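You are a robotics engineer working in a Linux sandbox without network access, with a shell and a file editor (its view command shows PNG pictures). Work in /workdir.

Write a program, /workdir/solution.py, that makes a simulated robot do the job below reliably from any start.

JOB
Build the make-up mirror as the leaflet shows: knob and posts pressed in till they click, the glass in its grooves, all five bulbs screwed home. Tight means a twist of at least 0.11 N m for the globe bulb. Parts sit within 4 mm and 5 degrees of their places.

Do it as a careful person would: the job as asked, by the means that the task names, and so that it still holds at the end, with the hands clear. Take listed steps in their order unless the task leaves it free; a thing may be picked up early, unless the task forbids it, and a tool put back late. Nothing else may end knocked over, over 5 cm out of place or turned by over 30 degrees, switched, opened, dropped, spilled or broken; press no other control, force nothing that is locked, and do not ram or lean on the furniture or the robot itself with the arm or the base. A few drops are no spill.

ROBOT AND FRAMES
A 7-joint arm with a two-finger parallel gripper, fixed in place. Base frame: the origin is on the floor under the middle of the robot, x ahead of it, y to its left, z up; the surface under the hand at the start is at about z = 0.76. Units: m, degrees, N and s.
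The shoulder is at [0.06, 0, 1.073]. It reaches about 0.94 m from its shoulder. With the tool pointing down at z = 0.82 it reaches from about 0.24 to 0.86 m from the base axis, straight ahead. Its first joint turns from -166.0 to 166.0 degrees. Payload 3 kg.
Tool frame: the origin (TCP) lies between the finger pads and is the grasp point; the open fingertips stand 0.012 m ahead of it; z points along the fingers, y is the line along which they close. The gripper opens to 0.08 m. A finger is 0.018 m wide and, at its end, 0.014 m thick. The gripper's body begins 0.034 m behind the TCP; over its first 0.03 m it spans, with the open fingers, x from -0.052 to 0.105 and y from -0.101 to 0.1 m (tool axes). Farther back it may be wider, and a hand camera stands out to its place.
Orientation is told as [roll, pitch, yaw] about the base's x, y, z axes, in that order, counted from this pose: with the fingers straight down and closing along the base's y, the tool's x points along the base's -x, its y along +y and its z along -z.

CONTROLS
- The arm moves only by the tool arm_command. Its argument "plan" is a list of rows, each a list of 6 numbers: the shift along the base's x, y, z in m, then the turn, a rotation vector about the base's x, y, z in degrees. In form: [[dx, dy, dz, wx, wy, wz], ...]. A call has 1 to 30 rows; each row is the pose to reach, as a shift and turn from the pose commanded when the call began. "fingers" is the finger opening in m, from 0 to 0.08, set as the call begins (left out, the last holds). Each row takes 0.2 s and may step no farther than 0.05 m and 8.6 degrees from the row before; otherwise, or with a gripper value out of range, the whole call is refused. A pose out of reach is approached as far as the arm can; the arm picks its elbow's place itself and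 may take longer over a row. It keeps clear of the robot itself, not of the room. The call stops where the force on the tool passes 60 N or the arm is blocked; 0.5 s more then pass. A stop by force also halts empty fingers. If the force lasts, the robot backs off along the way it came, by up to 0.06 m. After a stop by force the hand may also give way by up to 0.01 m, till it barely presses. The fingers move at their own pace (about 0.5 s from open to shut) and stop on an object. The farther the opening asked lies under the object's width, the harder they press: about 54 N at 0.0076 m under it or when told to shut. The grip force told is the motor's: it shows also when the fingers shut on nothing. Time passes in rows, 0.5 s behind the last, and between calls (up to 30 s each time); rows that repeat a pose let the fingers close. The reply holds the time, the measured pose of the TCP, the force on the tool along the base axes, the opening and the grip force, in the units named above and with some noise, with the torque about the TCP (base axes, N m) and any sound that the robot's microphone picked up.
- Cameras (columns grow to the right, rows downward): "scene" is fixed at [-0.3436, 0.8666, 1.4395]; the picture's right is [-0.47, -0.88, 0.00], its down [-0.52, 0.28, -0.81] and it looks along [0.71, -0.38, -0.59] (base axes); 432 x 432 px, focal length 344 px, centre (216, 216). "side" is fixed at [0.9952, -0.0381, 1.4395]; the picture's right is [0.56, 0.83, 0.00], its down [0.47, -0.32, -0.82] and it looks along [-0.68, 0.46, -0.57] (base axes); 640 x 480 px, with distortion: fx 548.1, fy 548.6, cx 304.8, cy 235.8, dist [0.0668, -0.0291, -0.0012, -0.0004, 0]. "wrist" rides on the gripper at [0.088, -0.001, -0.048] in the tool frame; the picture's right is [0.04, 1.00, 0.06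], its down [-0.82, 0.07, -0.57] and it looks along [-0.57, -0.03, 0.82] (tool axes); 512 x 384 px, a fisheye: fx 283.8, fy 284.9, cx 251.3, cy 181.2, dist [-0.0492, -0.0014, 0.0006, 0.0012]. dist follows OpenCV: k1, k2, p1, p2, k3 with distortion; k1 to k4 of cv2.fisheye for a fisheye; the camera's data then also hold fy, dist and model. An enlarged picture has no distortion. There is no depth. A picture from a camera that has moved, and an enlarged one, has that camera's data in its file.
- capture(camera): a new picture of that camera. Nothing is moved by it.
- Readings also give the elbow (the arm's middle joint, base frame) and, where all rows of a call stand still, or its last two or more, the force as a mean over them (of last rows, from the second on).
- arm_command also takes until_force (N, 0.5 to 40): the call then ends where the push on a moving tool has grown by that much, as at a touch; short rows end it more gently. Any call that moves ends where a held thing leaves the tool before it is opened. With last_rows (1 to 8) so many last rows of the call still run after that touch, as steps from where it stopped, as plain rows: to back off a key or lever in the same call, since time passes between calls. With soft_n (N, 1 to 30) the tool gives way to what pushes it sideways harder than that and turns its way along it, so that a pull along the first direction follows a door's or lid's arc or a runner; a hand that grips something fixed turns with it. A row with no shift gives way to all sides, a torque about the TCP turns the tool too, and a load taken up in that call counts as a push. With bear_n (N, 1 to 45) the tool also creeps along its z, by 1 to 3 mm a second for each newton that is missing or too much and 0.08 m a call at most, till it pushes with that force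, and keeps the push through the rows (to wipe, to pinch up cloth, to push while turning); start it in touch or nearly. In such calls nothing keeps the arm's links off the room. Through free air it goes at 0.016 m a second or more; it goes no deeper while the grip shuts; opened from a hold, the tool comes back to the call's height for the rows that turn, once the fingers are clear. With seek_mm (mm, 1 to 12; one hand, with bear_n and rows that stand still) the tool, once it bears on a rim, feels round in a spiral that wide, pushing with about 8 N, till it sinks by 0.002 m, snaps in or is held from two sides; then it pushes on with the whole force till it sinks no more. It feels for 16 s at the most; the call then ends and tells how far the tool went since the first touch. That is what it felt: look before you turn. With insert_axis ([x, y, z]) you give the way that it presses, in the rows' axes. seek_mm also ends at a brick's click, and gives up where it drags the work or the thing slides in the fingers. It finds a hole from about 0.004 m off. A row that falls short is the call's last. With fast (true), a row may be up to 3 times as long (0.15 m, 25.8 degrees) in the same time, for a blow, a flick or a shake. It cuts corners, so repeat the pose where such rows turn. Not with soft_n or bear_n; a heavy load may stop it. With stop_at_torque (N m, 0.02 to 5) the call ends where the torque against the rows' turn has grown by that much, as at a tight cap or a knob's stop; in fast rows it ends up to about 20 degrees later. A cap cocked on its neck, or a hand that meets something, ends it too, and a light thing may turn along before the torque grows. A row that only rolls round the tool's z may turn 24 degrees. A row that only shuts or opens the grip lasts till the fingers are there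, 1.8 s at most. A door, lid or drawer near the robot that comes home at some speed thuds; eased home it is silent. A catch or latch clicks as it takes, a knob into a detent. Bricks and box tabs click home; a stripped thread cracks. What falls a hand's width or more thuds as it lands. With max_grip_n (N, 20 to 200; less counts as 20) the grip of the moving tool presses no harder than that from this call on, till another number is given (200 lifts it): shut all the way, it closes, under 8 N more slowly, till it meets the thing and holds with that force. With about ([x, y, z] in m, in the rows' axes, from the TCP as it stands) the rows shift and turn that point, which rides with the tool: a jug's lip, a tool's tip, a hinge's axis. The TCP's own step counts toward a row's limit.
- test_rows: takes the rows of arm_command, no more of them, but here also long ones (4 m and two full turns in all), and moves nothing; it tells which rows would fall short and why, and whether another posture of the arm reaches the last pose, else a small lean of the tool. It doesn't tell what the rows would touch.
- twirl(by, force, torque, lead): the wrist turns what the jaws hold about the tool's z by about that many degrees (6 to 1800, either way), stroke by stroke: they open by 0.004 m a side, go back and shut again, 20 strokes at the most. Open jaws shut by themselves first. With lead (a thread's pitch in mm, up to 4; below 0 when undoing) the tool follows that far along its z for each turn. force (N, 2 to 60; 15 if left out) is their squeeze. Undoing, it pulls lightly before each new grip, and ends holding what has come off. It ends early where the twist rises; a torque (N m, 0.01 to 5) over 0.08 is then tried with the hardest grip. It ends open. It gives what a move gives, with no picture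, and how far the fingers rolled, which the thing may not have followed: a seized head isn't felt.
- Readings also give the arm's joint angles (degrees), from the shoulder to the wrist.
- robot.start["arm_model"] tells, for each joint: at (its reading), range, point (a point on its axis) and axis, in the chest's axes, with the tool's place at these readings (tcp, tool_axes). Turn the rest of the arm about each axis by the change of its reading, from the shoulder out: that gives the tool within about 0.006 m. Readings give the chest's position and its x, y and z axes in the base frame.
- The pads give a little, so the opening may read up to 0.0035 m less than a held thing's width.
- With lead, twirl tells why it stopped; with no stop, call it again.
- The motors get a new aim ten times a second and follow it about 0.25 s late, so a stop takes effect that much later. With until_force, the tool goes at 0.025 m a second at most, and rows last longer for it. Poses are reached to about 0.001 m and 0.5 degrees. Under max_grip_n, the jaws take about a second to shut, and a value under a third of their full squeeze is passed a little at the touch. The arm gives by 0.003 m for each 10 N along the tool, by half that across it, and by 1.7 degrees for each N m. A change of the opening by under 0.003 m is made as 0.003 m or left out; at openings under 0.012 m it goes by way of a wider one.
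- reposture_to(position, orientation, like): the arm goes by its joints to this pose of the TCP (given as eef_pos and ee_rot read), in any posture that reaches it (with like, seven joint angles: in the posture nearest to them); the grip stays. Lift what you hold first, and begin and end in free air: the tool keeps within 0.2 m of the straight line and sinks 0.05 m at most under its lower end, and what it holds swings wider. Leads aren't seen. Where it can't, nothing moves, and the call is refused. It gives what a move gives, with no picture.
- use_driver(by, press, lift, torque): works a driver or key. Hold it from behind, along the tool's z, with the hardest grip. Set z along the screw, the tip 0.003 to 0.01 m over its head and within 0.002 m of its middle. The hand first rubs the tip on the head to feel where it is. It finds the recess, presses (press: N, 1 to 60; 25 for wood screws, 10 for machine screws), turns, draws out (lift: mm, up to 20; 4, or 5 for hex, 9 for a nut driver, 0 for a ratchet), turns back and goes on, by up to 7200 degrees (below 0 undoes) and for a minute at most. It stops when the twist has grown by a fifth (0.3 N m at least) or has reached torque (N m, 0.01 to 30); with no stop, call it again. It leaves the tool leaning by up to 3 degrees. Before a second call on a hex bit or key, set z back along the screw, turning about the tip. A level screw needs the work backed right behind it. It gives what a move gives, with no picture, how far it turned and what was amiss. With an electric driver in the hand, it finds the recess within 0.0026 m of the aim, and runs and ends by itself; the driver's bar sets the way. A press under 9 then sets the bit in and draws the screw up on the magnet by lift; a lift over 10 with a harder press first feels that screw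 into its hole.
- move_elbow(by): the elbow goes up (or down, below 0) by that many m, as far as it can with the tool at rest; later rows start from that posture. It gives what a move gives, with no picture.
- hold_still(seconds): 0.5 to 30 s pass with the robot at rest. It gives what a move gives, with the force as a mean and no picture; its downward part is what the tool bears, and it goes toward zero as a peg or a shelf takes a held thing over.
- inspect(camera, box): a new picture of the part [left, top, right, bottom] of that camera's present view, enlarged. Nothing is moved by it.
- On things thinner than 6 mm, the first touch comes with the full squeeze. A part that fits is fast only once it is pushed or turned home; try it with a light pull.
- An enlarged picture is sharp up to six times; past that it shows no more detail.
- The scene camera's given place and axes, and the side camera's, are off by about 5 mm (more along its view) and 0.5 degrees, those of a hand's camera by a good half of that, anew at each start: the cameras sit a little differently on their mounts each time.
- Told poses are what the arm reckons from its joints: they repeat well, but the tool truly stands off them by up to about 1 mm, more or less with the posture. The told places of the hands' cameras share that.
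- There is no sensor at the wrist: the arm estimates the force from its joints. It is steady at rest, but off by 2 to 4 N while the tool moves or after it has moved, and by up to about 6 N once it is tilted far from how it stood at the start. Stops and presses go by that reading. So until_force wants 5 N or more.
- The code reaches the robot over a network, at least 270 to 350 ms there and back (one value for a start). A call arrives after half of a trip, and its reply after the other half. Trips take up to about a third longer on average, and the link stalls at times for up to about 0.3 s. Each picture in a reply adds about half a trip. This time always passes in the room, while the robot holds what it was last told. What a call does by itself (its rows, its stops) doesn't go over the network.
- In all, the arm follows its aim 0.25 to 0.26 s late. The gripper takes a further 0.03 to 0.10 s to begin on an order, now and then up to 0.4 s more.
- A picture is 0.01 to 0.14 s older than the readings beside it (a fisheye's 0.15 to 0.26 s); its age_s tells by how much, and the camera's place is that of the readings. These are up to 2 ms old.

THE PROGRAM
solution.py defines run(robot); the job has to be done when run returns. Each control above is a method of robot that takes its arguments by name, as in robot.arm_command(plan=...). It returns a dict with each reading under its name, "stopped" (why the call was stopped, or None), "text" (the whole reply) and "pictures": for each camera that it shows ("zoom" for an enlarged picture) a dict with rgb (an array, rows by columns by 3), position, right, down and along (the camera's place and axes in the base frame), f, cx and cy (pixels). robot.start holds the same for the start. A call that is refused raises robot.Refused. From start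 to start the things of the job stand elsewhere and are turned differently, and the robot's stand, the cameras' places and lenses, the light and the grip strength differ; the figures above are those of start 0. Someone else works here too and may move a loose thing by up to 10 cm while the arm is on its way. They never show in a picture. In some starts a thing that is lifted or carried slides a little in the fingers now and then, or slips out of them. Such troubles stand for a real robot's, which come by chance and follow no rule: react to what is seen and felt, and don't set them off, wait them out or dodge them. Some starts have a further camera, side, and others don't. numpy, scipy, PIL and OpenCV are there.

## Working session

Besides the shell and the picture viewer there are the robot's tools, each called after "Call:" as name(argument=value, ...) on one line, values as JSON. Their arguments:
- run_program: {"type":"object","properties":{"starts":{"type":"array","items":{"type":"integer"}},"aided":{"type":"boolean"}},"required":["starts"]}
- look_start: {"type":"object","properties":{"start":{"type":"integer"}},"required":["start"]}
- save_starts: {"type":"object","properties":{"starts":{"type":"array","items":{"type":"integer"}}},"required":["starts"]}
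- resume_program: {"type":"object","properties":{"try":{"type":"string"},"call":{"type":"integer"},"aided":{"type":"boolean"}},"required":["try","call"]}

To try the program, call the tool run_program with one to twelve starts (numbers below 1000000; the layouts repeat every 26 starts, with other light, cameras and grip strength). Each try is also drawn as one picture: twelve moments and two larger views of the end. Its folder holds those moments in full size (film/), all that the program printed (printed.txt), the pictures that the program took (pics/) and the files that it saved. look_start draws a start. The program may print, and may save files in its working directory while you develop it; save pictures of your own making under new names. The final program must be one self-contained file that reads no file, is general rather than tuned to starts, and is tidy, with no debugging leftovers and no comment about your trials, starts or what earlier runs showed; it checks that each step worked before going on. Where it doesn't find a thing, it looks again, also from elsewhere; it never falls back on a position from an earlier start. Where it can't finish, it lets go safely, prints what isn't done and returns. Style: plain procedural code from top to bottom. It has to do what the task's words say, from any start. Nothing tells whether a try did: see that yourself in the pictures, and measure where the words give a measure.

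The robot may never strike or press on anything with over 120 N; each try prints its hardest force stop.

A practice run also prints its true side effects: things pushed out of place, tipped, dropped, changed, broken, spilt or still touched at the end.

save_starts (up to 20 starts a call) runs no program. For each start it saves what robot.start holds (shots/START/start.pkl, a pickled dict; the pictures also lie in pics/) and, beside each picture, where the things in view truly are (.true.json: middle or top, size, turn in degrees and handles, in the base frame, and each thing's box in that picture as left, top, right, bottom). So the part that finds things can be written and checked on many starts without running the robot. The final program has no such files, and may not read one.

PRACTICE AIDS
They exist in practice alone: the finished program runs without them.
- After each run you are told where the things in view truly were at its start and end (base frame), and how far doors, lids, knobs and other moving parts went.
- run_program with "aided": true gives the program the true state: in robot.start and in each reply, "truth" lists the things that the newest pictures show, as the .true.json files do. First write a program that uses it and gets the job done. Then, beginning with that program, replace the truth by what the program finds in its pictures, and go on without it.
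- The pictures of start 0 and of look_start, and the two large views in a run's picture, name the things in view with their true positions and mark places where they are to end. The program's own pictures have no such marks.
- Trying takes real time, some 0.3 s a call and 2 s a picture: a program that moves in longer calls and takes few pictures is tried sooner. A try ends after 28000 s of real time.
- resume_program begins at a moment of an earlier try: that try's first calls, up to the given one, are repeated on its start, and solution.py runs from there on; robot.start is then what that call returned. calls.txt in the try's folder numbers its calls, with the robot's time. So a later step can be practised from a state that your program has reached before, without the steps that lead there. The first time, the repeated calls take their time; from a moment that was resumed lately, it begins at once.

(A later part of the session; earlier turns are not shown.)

Call:
run_program(starts=[1060,2623,5224,7822,10421,26016,52005,78013,130001,260011,520003,780008])

```text
start 1060: the program ran to its end; ended at 2076 s after 740 calls; force stops 0; side effects: none; picture: runs/044_start1060/film.png
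truly, at the start (base frame, m): mirror base middle [0.265, 0.535, 0.779], turned -46.0 degrees; mirror glass middle [0.009, 0.663, 0.819], turned -77.0 degrees; bulb rail middle [0.339, 0.256, 0.777], turned -46.0 degrees; dimmer knob middle [0.105, 0.574, 0.769], turned 57.0 degrees; grooved post middle [0.168, 0.681, 0.836], turned 134.0 degrees; grooved post middle [0.407, 0.433, 0.836], turned 134.0 degrees; globe bulb middle [0.486, 0.186, 0.768], turned -119.0 degrees; globe bulb middle [0.136, 0.475, 0.773], turned -126.0 degrees; globe bulb middle [0.179, 0.396, 0.773], turned 175.0 degrees; globe bulb middle [0.579, 0.39, 0.768], turned -97.0 degrees; globe bulb middle [0.497, 0.575, 0.768], turned 148.0 degrees; teal work board middle [0.231, 0.502, 0.768], turned -46.0 degrees
truly, at the end (base frame, m): mirror base middle [0.262, 0.54, 0.779], turned -75.0 degrees; mirror glass middle [0.283, 0.546, 0.847], turned -75.0 degrees; bulb rail middle [0.282, 0.546, 0.926], turned 105.0 degrees; dimmer knob middle [0.233, 0.533, 0.797], turned 104.0 degrees; grooved post middle [0.26, 0.631, 0.844], turned 105.0 degrees; grooved post middle [0.304, 0.46, 0.844], turned 104.0 degrees; globe bulb middle [0.296, 0.492, 0.958], turned 26.0 degrees; globe bulb middle [0.253, 0.653, 0.958], turned 30.0 degrees; globe bulb middle [0.267, 0.599, 0.958], turned 17.0 degrees; globe bulb middle [0.282, 0.546, 0.958], turned 20.0 degrees; globe bulb middle [0.31, 0.438, 0.958], turned 27.0 degrees
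truly, parts that move: upper vanity chest drawer slides from 0 (shut) to 150 (open) mm: 0 at the start, 0 to 0 on the way, 0 at the end; swing mirror turns from -15 (shut) to 18 (open) degrees: 0 at the start, 0 to 0 on the way, 0 at the end; lower vanity chest drawer slides from 0 (shut) to 150 (open) mm: 0 at the start, 0 to 0 on the way, 0 at the end
Trouble: the fingers met something beside the bulb
Trouble: the fingers met something beside the bulb
The mirror is built.

start 2623: the program ran to its end; ended at 1885 s after 654 calls; force stops 0; side effects: none; picture: runs/044_start2623/film.png
truly, at the start (base frame, m): mirror base middle [0.231, 0.614, 0.782], turned -41.0 degrees; mirror glass middle [-0.051, 0.713, 0.823], turned -179.0 degrees; bulb rail middle [0.332, 0.335, 0.78], turned -41.0 degrees; dimmer knob middle [0.176, 0.511, 0.771], turned 96.0 degrees; grooved post middle [0.119, 0.755, 0.84], turned 139.0 degrees; grooved post middle [0.386, 0.523, 0.84], turned -41.0 degrees; globe bulb middle [0.444, 0.213, 0.77], turned -158.0 degrees; globe bulb middle [0.414, 0.346, 0.776], turned -82.0 degrees; globe bulb middle [0.087, 0.551, 0.776], turned -43.0 degrees; globe bulb middle [0.479, 0.437, 0.781], turned 147.0 degrees; globe bulb middle [0.439, 0.603, 0.772], turned 155.0 degrees; teal work board middle [0.2, 0.577, 0.771], turned -41.0 degrees
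truly, at the end (base frame, m): mirror base middle [0.229, 0.617, 0.782], turned -65.0 degrees; mirror glass middle [0.248, 0.627, 0.851], turned -64.0 degrees; bulb rail middle [0.248, 0.625, 0.933], turned -64.0 degrees; dimmer knob middle [0.201, 0.604, 0.8], turned 89.0 degrees; grooved post middle [0.209, 0.708, 0.848], turned 116.0 degrees; grooved post middle [0.287, 0.544, 0.848], turned -65.0 degrees; globe bulb middle [0.248, 0.625, 0.966], turned -52.0 degrees; globe bulb middle [0.297, 0.522, 0.966], turned 127.0 degrees; globe bulb middle [0.198, 0.729, 0.966], turned 64.0 degrees; globe bulb middle [0.273, 0.574, 0.966], turned 159.0 degrees; globe bulb middle [0.223, 0.677, 0.966], turned 116.0 degrees
truly, parts that move: upper vanity chest drawer slides from 0 (shut) to 150 (open) mm: 0 at the start, 0 to 0 on the way, 0 at the end; lower vanity chest drawer slides from 0 (shut) to 150 (open) mm: 0 at the start, 0 to 0 on the way, 0 at the end; swing mirror turns from -15 (shut) to 18 (open) degrees: 0 at the start, 0 to 0 on the way, 0 at the end
The mirror is built.

start 5224: the program ran to its end; ended at 2013 s after 751 calls; force stops 0; side effects: none; picture: runs/044_start5224/film.png
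truly, at the start (base frame, m): mirror base middle [0.317, 0.552, 0.792], turned -47.0 degrees; mirror glass middle [0.065, 0.687, 0.833], turned 30.0 degrees; bulb rail middle [0.387, 0.261, 0.79], turned -47.0 degrees; dimmer knob middle [0.19, 0.53, 0.781], turned 127.0 degrees; grooved post middle [0.22, 0.705, 0.851], turned 133.0 degrees; grooved post middle [0.462, 0.443, 0.851], turned -53.0 degrees; globe bulb middle [0.531, 0.234, 0.786], turned 25.0 degrees; globe bulb middle [0.457, 0.328, 0.803], turned -47.0 degrees; globe bulb middle [0.228, 0.407, 0.786], turned -62.0 degrees; globe bulb middle [0.636, 0.34, 0.786], turned -71.0 degrees; globe bulb middle [0.587, 0.445, 0.782], turned -133.0 degrees; face wash tube cap middle [0.65, 0.239, 0.8], turned 131.0 degrees; teal work board middle [0.281, 0.518, 0.781], turned -47.0 degrees; face wash tube middle [0.715, 0.296, 0.784], turned 131.0 degrees
truly, at the end (base frame, m): mirror base middle [0.325, 0.559, 0.792], turned -99.0 degrees; mirror glass middle [0.346, 0.555, 0.862], turned 81.0 degrees; bulb rail middle [0.346, 0.555, 0.945], turned -99.0 degrees; dimmer knob middle [0.294, 0.564, 0.81], turned 91.0 degrees; grooved post middle [0.36, 0.646, 0.859], turned -99.0 degrees; grooved post middle [0.331, 0.465, 0.859], turned 81.0 degrees; globe bulb middle [0.327, 0.441, 0.977], turned 20.0 degrees; globe bulb middle [0.365, 0.669, 0.977], turned 69.0 degrees; globe bulb middle [0.355, 0.612, 0.977], turned -14.0 degrees; globe bulb middle [0.337, 0.498, 0.977], turned -89.0 degrees; globe bulb middle [0.346, 0.555, 0.977], turned -18.0 degrees; face wash tube cap middle [0.65, 0.239, 0.8], turned 131.0 degrees
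truly, parts that move: upper vanity chest drawer slides from 0 (shut) to 150 (open) mm: 0 at the start, 0 to 0 on the way, 0 at the end; lower vanity chest drawer slides from 0 (shut) to 150 (open) mm: 0 at the start, 0 to 0 on the way, 0 at the end; swing mirror turns from -15 (shut) to 18 (open) degrees: 0 at the start, 0 to 0 on the way, 0 at the end
Trouble: the mirror is not where it was
Trouble: the mirror is not where it was
The mirror is built.

start 7822: the program ran to its end; ended at 1847 s after 652 calls; force stops 0; side effects: none; picture: runs/044_start7822/film.png
truly, at the start (base frame, m): mirror base middle [0.36, 0.662, 0.777], turned -51.0 degrees; mirror glass middle [0.094, 0.832, 0.818], turned 37.0 degrees; bulb rail middle [0.41, 0.367, 0.775], turned -51.0 degrees; dimmer knob middle [0.18, 0.682, 0.766], turned -34.0 degrees; grooved post middle [0.273, 0.822, 0.836], turned 129.0 degrees; grooved post middle [0.497, 0.544, 0.836], turned 129.0 degrees; globe bulb middle [0.62, 0.313, 0.765], turned 168.0 degrees; globe bulb middle [0.485, 0.429, 0.788], turned -51.0 degrees; globe bulb middle [0.2, 0.536, 0.769], turned -156.0 degrees; globe bulb middle [0.649, 0.539, 0.765], turned 115.0 degrees; globe bulb middle [0.616, 0.515, 0.767], turned -162.0 degrees
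truly, at the end (base frame, m): mirror base middle [0.333, 0.641, 0.777], turned -51.0 degrees; mirror glass middle [0.349, 0.654, 0.847], turned -51.0 degrees; bulb rail middle [0.35, 0.653, 0.929], turned -51.0 degrees; dimmer knob middle [0.309, 0.621, 0.795], turned -3.0 degrees; grooved post middle [0.407, 0.582, 0.844], turned -51.0 degrees; grooved post middle [0.293, 0.726, 0.844], turned 129.0 degrees; globe bulb middle [0.35, 0.653, 0.962], turned 151.0 degrees; globe bulb middle [0.277, 0.744, 0.962], turned 98.0 degrees; globe bulb middle [0.314, 0.698, 0.962], turned 119.0 degrees; globe bulb middle [0.422, 0.563, 0.962], turned -20.0 degrees; globe bulb middle [0.386, 0.608, 0.962], turned 108.0 degrees
truly, parts that move: upper vanity chest drawer slides from 0 (shut) to 150 (open) mm: 0 at the start, 0 to 0 on the way, 0 at the end; swing mirror turns from -15 (shut) to 18 (open) degrees: 0 at the start, 0 to 0 on the way, 0 at the end; lower vanity chest drawer slides from 0 (shut) to 150 (open) mm: 0 at the start, 0 to 0 on the way, 0 at the end
The mirror is built.

start 10421: the program ran to its end; ended at 1960 s after 686 calls; force stops 0; side effects: none; picture: runs/044_start10421/film.png
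truly, at the start (base frame, m): mirror base middle [0.247, 0.663, 0.791], turned -43.0 degrees; mirror glass middle [0.008, 0.761, 0.83], turned 45.0 degrees; bulb rail middle [0.336, 0.39, 0.789], turned -43.0 degrees; dimmer knob middle [0.114, 0.619, 0.78], turned -55.0 degrees; grooved post middle [0.142, 0.802, 0.848], turned 137.0 degrees; grooved post middle [0.394, 0.57, 0.848], turned 139.0 degrees; globe bulb middle [0.453, 0.408, 0.801], turned -43.0 degrees; globe bulb middle [0.324, 0.224, 0.779], turned 36.0 degrees; globe bulb middle [0.232, 0.564, 0.785], turned 54.0 degrees; globe bulb middle [0.623, 0.475, 0.779], turned 105.0 degrees; globe bulb middle [0.514, 0.505, 0.789], turned 49.0 degrees; teal work board middle [0.215, 0.628, 0.78], turned -43.0 degrees
truly, at the end (base frame, m): mirror base middle [0.24, 0.664, 0.791], turned -71.0 degrees; mirror glass middle [0.259, 0.672, 0.858], turned -71.0 degrees; bulb rail middle [0.259, 0.671, 0.937], turned -71.0 degrees; dimmer knob middle [0.212, 0.655, 0.808], turned -54.0 degrees; grooved post middle [0.23, 0.754, 0.855], turned 109.0 degrees; grooved post middle [0.287, 0.588, 0.855], turned -71.0 degrees; globe bulb middle [0.222, 0.776, 0.969], turned 137.0 degrees; globe bulb middle [0.259, 0.671, 0.969], turned -53.0 degrees; globe bulb middle [0.241, 0.723, 0.969], turned 80.0 degrees; globe bulb middle [0.277, 0.618, 0.969], turned -66.0 degrees; globe bulb middle [0.296, 0.566, 0.969], turned 79.0 degrees
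truly, parts that move: upper vanity chest drawer slides from 0 (shut) to 150 (open) mm: 0 at the start, 0 to 0 on the way, 0 at the end; lower vanity chest drawer slides from 0 (shut) to 150 (open) mm: 0 at the start, 0 to 0 on the way, 0 at the end; swing mirror turns from -15 (shut) to 18 (open) degrees: 0 at the start, 0 to 0 on the way, 0 at the end
Trouble: the bulb is not where it was
The mirror is built.

start 26016: the program ran to its end; ended at 1977 s after 741 calls; force stops 0; side effects: none; picture: runs/044_start26016/film.png
truly, at the start (base frame, m): mirror base middle [0.237, 0.574, 0.778], turned -49.0 degrees; mirror glass middle [-0.013, 0.729, 0.819], turned -49.0 degrees; bulb rail middle [0.298, 0.28, 0.776], turned -49.0 degrees; dimmer knob middle [-0.004, 0.591, 0.766], turned -31.0 degrees; grooved post middle [0.145, 0.732, 0.837], turned 131.0 degrees; grooved post middle [0.379, 0.46, 0.837], turned 131.0 degrees; globe bulb middle [0.425, 0.237, 0.776], turned -96.0 degrees; globe bulb middle [0.14, 0.481, 0.771], turned -98.0 degrees; globe bulb middle [0.32, 0.403, 0.788], turned -49.0 degrees; globe bulb middle [0.623, 0.37, 0.766], turned -123.0 degrees; globe bulb middle [0.405, 0.561, 0.766], turned 179.0 degrees; make-up mirror leaflet middle [0.432, 0.728, 1.044], turned -46.0 degrees; teal work board middle [0.2, 0.542, 0.766], turned -49.0 degrees; face wash tube cap middle [0.551, 0.246, 0.785], turned 129.0 degrees; upper vanity chest drawer middle [0.435, 0.731, 0.857], slid to 0.0 (shut 0.0, open 0.15); face wash tube middle [0.618, 0.3, 0.769], turned 129.0 degrees
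truly, at the end (base frame, m): mirror base middle [0.251, 0.587, 0.778], turned -78.0 degrees; mirror glass middle [0.272, 0.592, 0.848], turned -78.0 degrees; bulb rail middle [0.272, 0.591, 0.931], turned 102.0 degrees; dimmer knob middle [0.22, 0.581, 0.796], turned -30.0 degrees; grooved post middle [0.291, 0.501, 0.845], turned 103.0 degrees; grooved post middle [0.252, 0.681, 0.845], turned 102.0 degrees; globe bulb middle [0.284, 0.534, 0.964], turned -167.0 degrees; globe bulb middle [0.272, 0.591, 0.964], turned 138.0 degrees; globe bulb middle [0.248, 0.705, 0.964], turned -177.0 degrees; globe bulb middle [0.296, 0.477, 0.964], turned -134.0 degrees; globe bulb middle [0.26, 0.648, 0.964], turned 11.0 degrees; make-up mirror leaflet middle [0.432, 0.728, 1.044], turned -46.0 degrees; teal work board middle [0.199, 0.542, 0.766], turned -49.0 degrees; upper vanity chest drawer middle [0.435, 0.731, 0.857], slid to 0.0 (shut 0.0, open 0.15); face wash tube cap middle [0.543, 0.242, 0.785], turned 119.0 degrees; swing mirror middle [0.517, 0.809, 1.091], turned to 0.0 degrees (shut -15.0, open 18.0)
truly, parts that move: upper vanity chest drawer slides from 0 (shut) to 150 (open) mm: 0 at the start, 0 to 0 on the way, 0 at the end; swing mirror turns from -15 (shut) to 18 (open) degrees: 0 at the start, 0 to 0 on the way, 0 at the end; lower vanity chest drawer slides from 0 (shut) to 150 (open) mm: 0 at the start, 0 to 0 on the way, 0 at the end
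Trouble: the fingers met something beside the bulb
Trouble: the fingers met something beside the bulb
Trouble: the mirror is not where it was
The mirror is built.

start 52005: the program ran to its end; ended at 2150 s after 803 calls; force stops 0; side effects: none; picture: runs/044_start52005/film.png
truly, at the start (base frame, m): mirror base middle [0.297, 0.646, 0.787], turned -44.0 degrees; mirror glass middle [0.032, 0.754, 0.827], turned -92.0 degrees; bulb rail middle [0.382, 0.363, 0.785], turned -44.0 degrees; dimmer knob middle [-0.003, 0.706, 0.776], turned 67.0 degrees; grooved post middle [0.193, 0.791, 0.845], turned 46.0 degrees; grooved post middle [0.446, 0.546, 0.845], turned 136.0 degrees; globe bulb middle [0.601, 0.263, 0.775], turned 149.0 degrees; globe bulb middle [0.458, 0.369, 0.781], turned -137.0 degrees; globe bulb middle [0.211, 0.563, 0.781], turned -42.0 degrees; globe bulb middle [0.525, 0.584, 0.775], turned -165.0 degrees; globe bulb middle [0.467, 0.667, 0.775], turned 118.0 degrees; teal work board middle [0.263, 0.611, 0.775], turned -44.0 degrees
truly, at the end (base frame, m): mirror base middle [0.28, 0.639, 0.787], turned -68.0 degrees; mirror glass middle [0.3, 0.647, 0.856], turned 112.0 degrees; bulb rail middle [0.3, 0.646, 0.937], turned 112.0 degrees; dimmer knob middle [0.252, 0.628, 0.805], turned 89.0 degrees; grooved post middle [0.266, 0.731, 0.853], turned 112.0 degrees; grooved post middle [0.334, 0.563, 0.853], turned 112.0 degrees; globe bulb middle [0.278, 0.699, 0.97], turned -147.0 degrees; globe bulb middle [0.342, 0.54, 0.97], turned -150.0 degrees; globe bulb middle [0.257, 0.752, 0.97], turned 137.0 degrees; globe bulb middle [0.3, 0.646, 0.97], turned 86.0 degrees; globe bulb middle [0.321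, 0.593, 0.97], turned 177.0 degrees; teal work board middle [0.254, 0.603, 0.775], turned -44.0 degrees
truly, parts that move: upper vanity chest drawer slides from 0 (shut) to 150 (open) mm: -0 at the start, -0 to -0 on the way, -0 at the end; swing mirror turns from -15 (shut) to 18 (open) degrees: 0 at the start, 0 to 0 on the way, 0 at the end; lower vanity chest drawer slides from 0 (shut) to 150 (open) mm: 0 at the start, 0 to 0 on the way, 0 at the end
The mirror is built.

start 78013: the program ran to its end; ended at 2100 s after 773 calls; force stops 0; side effects: none; picture: runs/044_start78013/film.png
truly, at the start (base frame, m): mirror base middle [0.22, 0.635, 0.79], turned -44.0 degrees; mirror glass middle [-0.028, 0.752, 0.83], turned 48.0 degrees; bulb rail middle [0.303, 0.357, 0.788], turned -44.0 degrees; dimmer knob middle [-0.003, 0.65, 0.78], turned 128.0 degrees; grooved post middle [0.119, 0.779, 0.847], turned 136.0 degrees; grooved post middle [0.366, 0.537, 0.847], turned -134.0 degrees; globe bulb middle [0.386, 0.334, 0.784], turned -159.0 degrees; globe bulb middle [0.367, 0.424, 0.801], turned -44.0 degrees; globe bulb middle [0.158, 0.529, 0.784], turned -7.0 degrees; globe bulb middle [0.5, 0.381, 0.784], turned 39.0 degrees; globe bulb middle [0.47, 0.548, 0.781], turned 119.0 degrees; teal work board middle [0.187, 0.601, 0.779], turned -44.0 degrees
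truly, at the end (base frame, m): mirror base middle [0.219, 0.625, 0.79], turned -59.0 degrees; mirror glass middle [0.236, 0.637, 0.858], turned 121.0 degrees; bulb rail middle [0.237, 0.636, 0.938], turned 122.0 degrees; dimmer knob middle [0.193, 0.61, 0.808], turned 53.0 degrees; grooved post middle [0.19, 0.712, 0.855], turned 121.0 degrees; grooved post middle [0.283, 0.56, 0.855], turned 121.0 degrees; globe bulb middle [0.266, 0.588, 0.97], turned -128.0 degrees; globe bulb middle [0.178, 0.731, 0.97], turned -73.0 degrees; globe bulb middle [0.207, 0.683, 0.97], turned -151.0 degrees; globe bulb middle [0.295, 0.54, 0.97], turned -159.0 degrees; globe bulb middle [0.237, 0.636, 0.97], turned 24.0 degrees
truly, parts that move: upper vanity chest drawer slides from 0 (shut) to 150 (open) mm: 0 at the start, 0 to 0 on the way, 0 at the end; lower vanity chest drawer slides from 0 (shut) to 150 (open) mm: 0 at the start, 0 to 0 on the way, 0 at the end; swing mirror turns from -15 (shut) to 18 (open) degrees: 0 at the start, 0 to 0 on the way, 0 at the end
The mirror is built.

start 130001: the program ran to its end; ended at 2289 s after 772 calls; force stops 0; side effects: none; picture: runs/044_start130001/film.png
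truly, at the start (base frame, m): mirror base middle [0.474, 0.57, 0.787], turned -51.0 degrees; mirror glass middle [0.224, 0.718, 0.827], turned 94.0 degrees; bulb rail middle [0.524, 0.28, 0.785], turned -51.0 degrees; dimmer knob middle [0.364, 0.403, 0.776], turned 133.0 degrees; grooved post middle [0.389, 0.727, 0.845], turned 129.0 degrees; grooved post middle [0.61, 0.453, 0.845], turned 129.0 degrees; globe bulb middle [0.676, 0.195, 0.775], turned 44.0 degrees; globe bulb middle [0.509, 0.203, 0.777], turned 15.0 degrees; globe bulb middle [0.55, 0.399, 0.797], turned -51.0 degrees; globe bulb middle [0.77, 0.44, 0.775], turned 86.0 degrees; globe bulb middle [0.683, 0.428, 0.781], turned 114.0 degrees; teal work board middle [0.437, 0.54, 0.775], turned -51.0 degrees
truly, at the end (base frame, m): mirror base middle [0.453, 0.574, 0.787], turned -73.0 degrees; mirror glass middle [0.473, 0.581, 0.856], turned 107.0 degrees; bulb rail middle [0.472, 0.58, 0.937], turned 107.0 degrees; dimmer knob middle [0.424, 0.565, 0.804], turned -130.0 degrees; grooved post middle [0.499, 0.494, 0.852], turned 107.0 degrees; grooved post middle [0.446, 0.667, 0.852], turned -73.0 degrees; globe bulb middle [0.472, 0.58, 0.969], turned -76.0 degrees; globe bulb middle [0.455, 0.635, 0.969], turned -92.0 degrees; globe bulb middle [0.439, 0.689, 0.969], turned 153.0 degrees; globe bulb middle [0.489, 0.526, 0.969], turned 123.0 degrees; globe bulb middle [0.505, 0.472, 0.969], turned -31.0 degrees; teal work board middle [0.44, 0.537, 0.775], turned -51.0 degrees
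truly, parts that move: upper vanity chest drawer slides from 0 (shut) to 150 (open) mm: 0 at the start, 0 to 0 on the way, 0 at the end; lower vanity chest drawer slides from 0 (shut) to 150 (open) mm: 0 at the start, 0 to 0 on the way, 0 at the end; swing mirror turns from -15 (shut) to 18 (open) degrees: 0 at the start, 0 to 0 on the way, 0 at the end
Trouble: the mirror is not where it was
The mirror is built.

start 260011: the program ran to its end; ended at 1362 s after 631 calls; force stops 0; side effects: none; picture: runs/044_start260011/film.png
truly, at the start (base frame, m): mirror base middle [0.318, 0.537, 0.778], turned -43.0 degrees; mirror glass middle [0.04, 0.656, 0.819], turned 26.0 degrees; bulb rail middle [0.41, 0.251, 0.776], turned -43.0 degrees; dimmer knob middle [0.079, 0.707, 0.767], turned 65.0 degrees; grooved post middle [0.209, 0.683, 0.837], turned 137.0 degrees; grooved post middle [0.471, 0.439, 0.837], turned 137.0 degrees; globe bulb middle [0.456, 0.089, 0.766], turned -75.0 degrees; globe bulb middle [0.475, 0.322, 0.789], turned -43.0 degrees; globe bulb middle [0.216, 0.431, 0.772], turned -131.0 degrees; globe bulb middle [0.536, 0.349, 0.772], turned 130.0 degrees; globe bulb middle [0.375, 0.679, 0.766], turned -178.0 degrees; face wash tube cap middle [0.669, 0.248, 0.783], turned 135.0 degrees; face wash tube middle [0.726, 0.304, 0.768], turned 135.0 degrees; teal work board middle [0.284, 0.501, 0.766], turned -43.0 degrees
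truly, at the end (base frame, m): mirror base middle [0.319, 0.538, 0.778], turned -43.0 degrees; mirror glass middle [0.333, 0.553, 0.848], turned 137.0 degrees; bulb rail middle [0.192, 0.666, 0.792], turned 38.0 degrees; dimmer knob middle [0.297, 0.515, 0.796], turned 66.0 degrees; grooved post middle [0.4, 0.49, 0.845], turned 136.0 degrees; grooved post middle [0.266, 0.616, 0.845], turned 136.0 degrees; globe bulb middle [0.456, 0.089, 0.766], turned -75.0 degrees; globe bulb middle [0.264, 0.764, 0.775], turned 137.0 degrees; globe bulb middle [0.216, 0.431, 0.772], turned -131.0 degrees; globe bulb middle [0.536, 0.35, 0.772], turned 130.0 degrees; globe bulb middle [0.375, 0.679, 0.766], turned -178.0 degrees; make-up mirror leaflet middle [0.457, 0.79, 1.045], turned -49.0 degrees; upper vanity chest drawer middle [0.458, 0.791, 0.857], slid to 0.0 (shut 0.0, open 0.15); teal work board middle [0.284, 0.501, 0.766], turned -43.0 degrees; swing mirror middle [0.545, 0.863, 1.092], turned to 0.0 degrees (shut -15.0, open 18.0); vanity chest middle [0.481, 0.809, 0.937], turned 40.0 degrees
truly, parts that move: upper vanity chest drawer slides from 0 (shut) to 150 (open) mm: 0 at the start, 0 to 0 on the way, 0 at the end; swing mirror turns from -15 (shut) to 18 (open) degrees: 0 at the start, 0 to 0 on the way, 0 at the end; lower vanity chest drawer slides from 0 (shut) to 150 (open) mm: 0 at the start, 0 to 0 on the way, 0 at the end
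Trouble: the bulb did not go into its socket
Trouble: the mirror is not where it was
Trouble: the mirror is not where it was
Trouble: there is no room to put the bulb down
Trouble: the mirror is not where it was
Trouble: the mirror is not where it was
Trouble: there is no room to put the bulb down
Trouble: the mirror is not where it was
While withdrawing: there is no room to put the bulb down
Not done: bulb 1, bulb 2, bulb 3, bulb 4, bulb 5

start 520003: the program ran to its end; ended at 1956 s after 643 calls; force stops 0; side effects: none; picture: runs/044_start520003/film.png
truly, at the start (base frame, m): mirror base middle [0.242, 0.6, 0.784], turned -44.0 degrees; mirror glass middle [-0.003, 0.722, 0.824], turned -110.0 degrees; bulb rail middle [0.327, 0.321, 0.782], turned -44.0 degrees; dimmer knob middle [0.047, 0.624, 0.773], turned 16.0 degrees; grooved post middle [0.139, 0.744, 0.841], turned 136.0 degrees; grooved post middle [0.39, 0.502, 0.841], turned -44.0 degrees; globe bulb middle [0.5, 0.302, 0.776], turned -49.0 degrees; globe bulb middle [0.392, 0.389, 0.794], turned -44.0 degrees; globe bulb middle [0.097, 0.537, 0.778], turned -172.0 degrees; globe bulb middle [0.552, 0.359, 0.776], turned -71.0 degrees; globe bulb middle [0.405, 0.633, 0.772], turned 0.0 degrees; teal work board middle [0.209, 0.565, 0.773], turned -44.0 degrees
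truly, at the end (base frame, m): mirror base middle [0.245, 0.597, 0.784], turned -43.0 degrees; mirror glass middle [0.259, 0.613, 0.852], turned -43.0 degrees; bulb rail middle [0.259, 0.612, 0.933], turned -43.0 degrees; dimmer knob middle [0.225, 0.575, 0.802], turned -44.0 degrees; grooved post middle [0.193, 0.673, 0.849], turned -43.0 degrees; grooved post middle [0.325, 0.552, 0.849], turned -43.0 degrees; globe bulb middle [0.342, 0.535, 0.965], turned 120.0 degrees; globe bulb middle [0.176, 0.688, 0.965], turned -37.0 degrees; globe bulb middle [0.217, 0.65, 0.965], turned 141.0 degrees; globe bulb middle [0.3, 0.573, 0.965], turned 80.0 degrees; globe bulb middle [0.259, 0.612, 0.965], turned 123.0 degrees
truly, parts that move: upper vanity chest drawer slides from 0 (shut) to 150 (open) mm: 0 at the start, 0 to 0 on the way, 0 at the end; lower vanity chest drawer slides from 0 (shut) to 150 (open) mm: 0 at the start, 0 to 0 on the way, 0 at the end; swing mirror turns from -15 (shut) to 18 (open) degrees: 0 at the start, 0 to 0 on the way, 0 at the end
The mirror is built.

start 780008: the program ran to its end; ended at 1761 s after 629 calls; force stops 0; side effects: none; picture: runs/044_start780008/film.png
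truly, at the start (base frame, m): mirror base middle [0.401, 0.487, 0.782], turned -56.0 degrees; mirror glass middle [0.204, 0.645, 0.821], turned 19.0 degrees; bulb rail middle [0.427, 0.201, 0.78], turned -56.0 degrees; dimmer knob middle [0.101, 0.668, 0.771], turned 110.0 degrees; grooved post middle [0.33, 0.646, 0.838], turned 127.0 degrees; grooved post middle [0.524, 0.363, 0.838], turned -56.0 degrees; globe bulb middle [0.553, 0.228, 0.776], turned 35.0 degrees; globe bulb middle [0.503, 0.254, 0.792], turned -56.0 degrees; globe bulb middle [0.576, 0.1, 0.77], turned -69.0 degrees; globe bulb middle [0.654, 0.218, 0.776], turned -58.0 degrees; globe bulb middle [0.578, 0.507, 0.77], turned 102.0 degrees; teal work board middle [0.362, 0.46, 0.77], turned -56.0 degrees
truly, at the end (base frame, m): mirror base middle [0.398, 0.489, 0.782], turned -65.0 degrees; mirror glass middle [0.417, 0.499, 0.849], turned 116.0 degrees; bulb rail middle [0.416, 0.498, 0.928], turned 115.0 degrees; dimmer knob middle [0.371, 0.476, 0.799], turned -169.0 degrees; grooved post middle [0.379, 0.577, 0.846], turned 115.0 degrees; grooved post middle [0.454, 0.418, 0.846], turned -65.0 degrees; globe bulb middle [0.44, 0.448, 0.959], turned -36.0 degrees; globe bulb middle [0.368, 0.598, 0.959], turned 0.0 degrees; globe bulb middle [0.392, 0.548, 0.959], turned -90.0 degrees; globe bulb middle [0.463, 0.398, 0.959], turned -23.0 degrees; globe bulb middle [0.416, 0.498, 0.959], turned -172.0 degrees; teal work board middle [0.362, 0.46, 0.77], turned -56.0 degrees
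truly, parts that move: upper vanity chest drawer slides from 0 (shut) to 150 (open) mm: 0 at the start, 0 to 0 on the way, 0 at the end; lower vanity chest drawer slides from 0 (shut) to 150 (open) mm: 0 at the start, 0 to 0 on the way, 0 at the end; swing mirror turns from -15 (shut) to 18 (open) degrees: 0 at the start, 0 to 0 on the way, 0 at the end
The mirror is built.
```

```bash
cd /workdir; ls runs | tail -15; wc -l src/*.py
```

```text
043_start69
043_start71
043_start73
044_start10421
044_start1060
044_start130001
044_start260011
044_start26016
044_start2623
044_start520003
044_start52005
044_start5224
044_start780008
044_start78013
044_start7822
  102 src/a_head.py
  129 src/b_arm.py
  128 src/c_cam.py
  270 src/d_parts.py
   92 src/e_fit.py
  145 src/f_move.py
  341 src/g_find.py
  404 src/h_hand.py
  164 src/i_room.py
  153 src/j_steps.py
   99 src/k_run.py
 2027 total
```

```bash
cd /workdir; python dev/marg.py 044 | head -80; cat runs/044_start260011/printed.txt | head -60
```

```text
044_start10421 locate bulb 1 0.30; T:the bulb is not where it was; rail  0.46
044_start1060 det r0.48/0.41; felt; felt; T:the fingers met something besid; share-0.14; share0.03; share0.22; T:the fingers met something besid; rail  0.49
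044_start130001 aside:bulb 1; locate glass 0.42; seat: post 1 0.61; seat: rail 0.59; refused; seat: rail 0.27; T:the mirror is not where it was; mirror  0.44
044_start260011 aside:glass; clips  0.50; rim:knob; felt; felt; felt; felt; felt; felt; T:the bulb did not go into its so; seat: rail 0.30; T:the mirror is not where it was; mirror  0.42; seat: rail 0.11; T:the mirror is not where it was; mirror  0.41; aside:bulb 2; T:there is no room to put the bul; mirror  0.42; seat: rail 0.18; T:the mirror is not where it was; seat: rail 0.18; T:the mirror is not where it was; mirror  0.38; det b0.40/0.30; aside:bulb 2; T:there is no room to put the bul; seat: rail 0.13; T:the mirror is not where it was; aside:bulb 2
044_start26016 slid post 1 [2.6, 0.1, -14.8, -0.1, -0.5]; aside:bulb 5; T:the fingers met something besid; rail  0.16; T:the fingers met something besid; seat: rail 0.29; T:the mirror is not where it was
044_start2623 rail  0.54
044_start520003 rim:knob; off knob [5.6, -1.7, 0.5]; aside:bulb 5
044_start52005 refused; refused; refused; refused; refused; refused; aside:glass; rock; slid post 2 [-10.4, 0.8, -0.8, 0.2, 4.4]; rock; slid post 2 [-4.2, 0.1, -1.1, 0.0, 1.9]
044_start5224 locate glass 0.50; seat: post 1 0.54; rail  0.15; seat: rail 0.15; T:the mirror is not where it was; mirror  0.43; rail  0.54; seat: rail 0.51; rail  0.31; seat: rail 0.14; T:the mirror is not where it was; mirror  0.40; rail  0.53
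044_start780008 
044_start78013 rim:knob; off knob [4.5, -2.0, 0.5]; aside:glass; clips  0.50; rock; slid post 1 [-1.2, 1.6, -5.5, 0.6, 0.5]; rock; slid post 1 [-0.4, -2.1, -4.5, -0.8, 0.0]; felt; felt
044_start7822 rail  0.44; rail  0.25
Trouble: the bulb did not go into its socket
Trouble: the mirror is not where it was
Trouble: the mirror is not where it was
Trouble: there is no room to put the bulb down
Trouble: the mirror is not where it was
Trouble: the mirror is not where it was
Trouble: there is no room to put the bulb down
Trouble: the mirror is not where it was
While withdrawing: there is no room to put the bulb down
Not done: bulb 1, bulb 2, bulb 3, bulb 4, bulb 5
```

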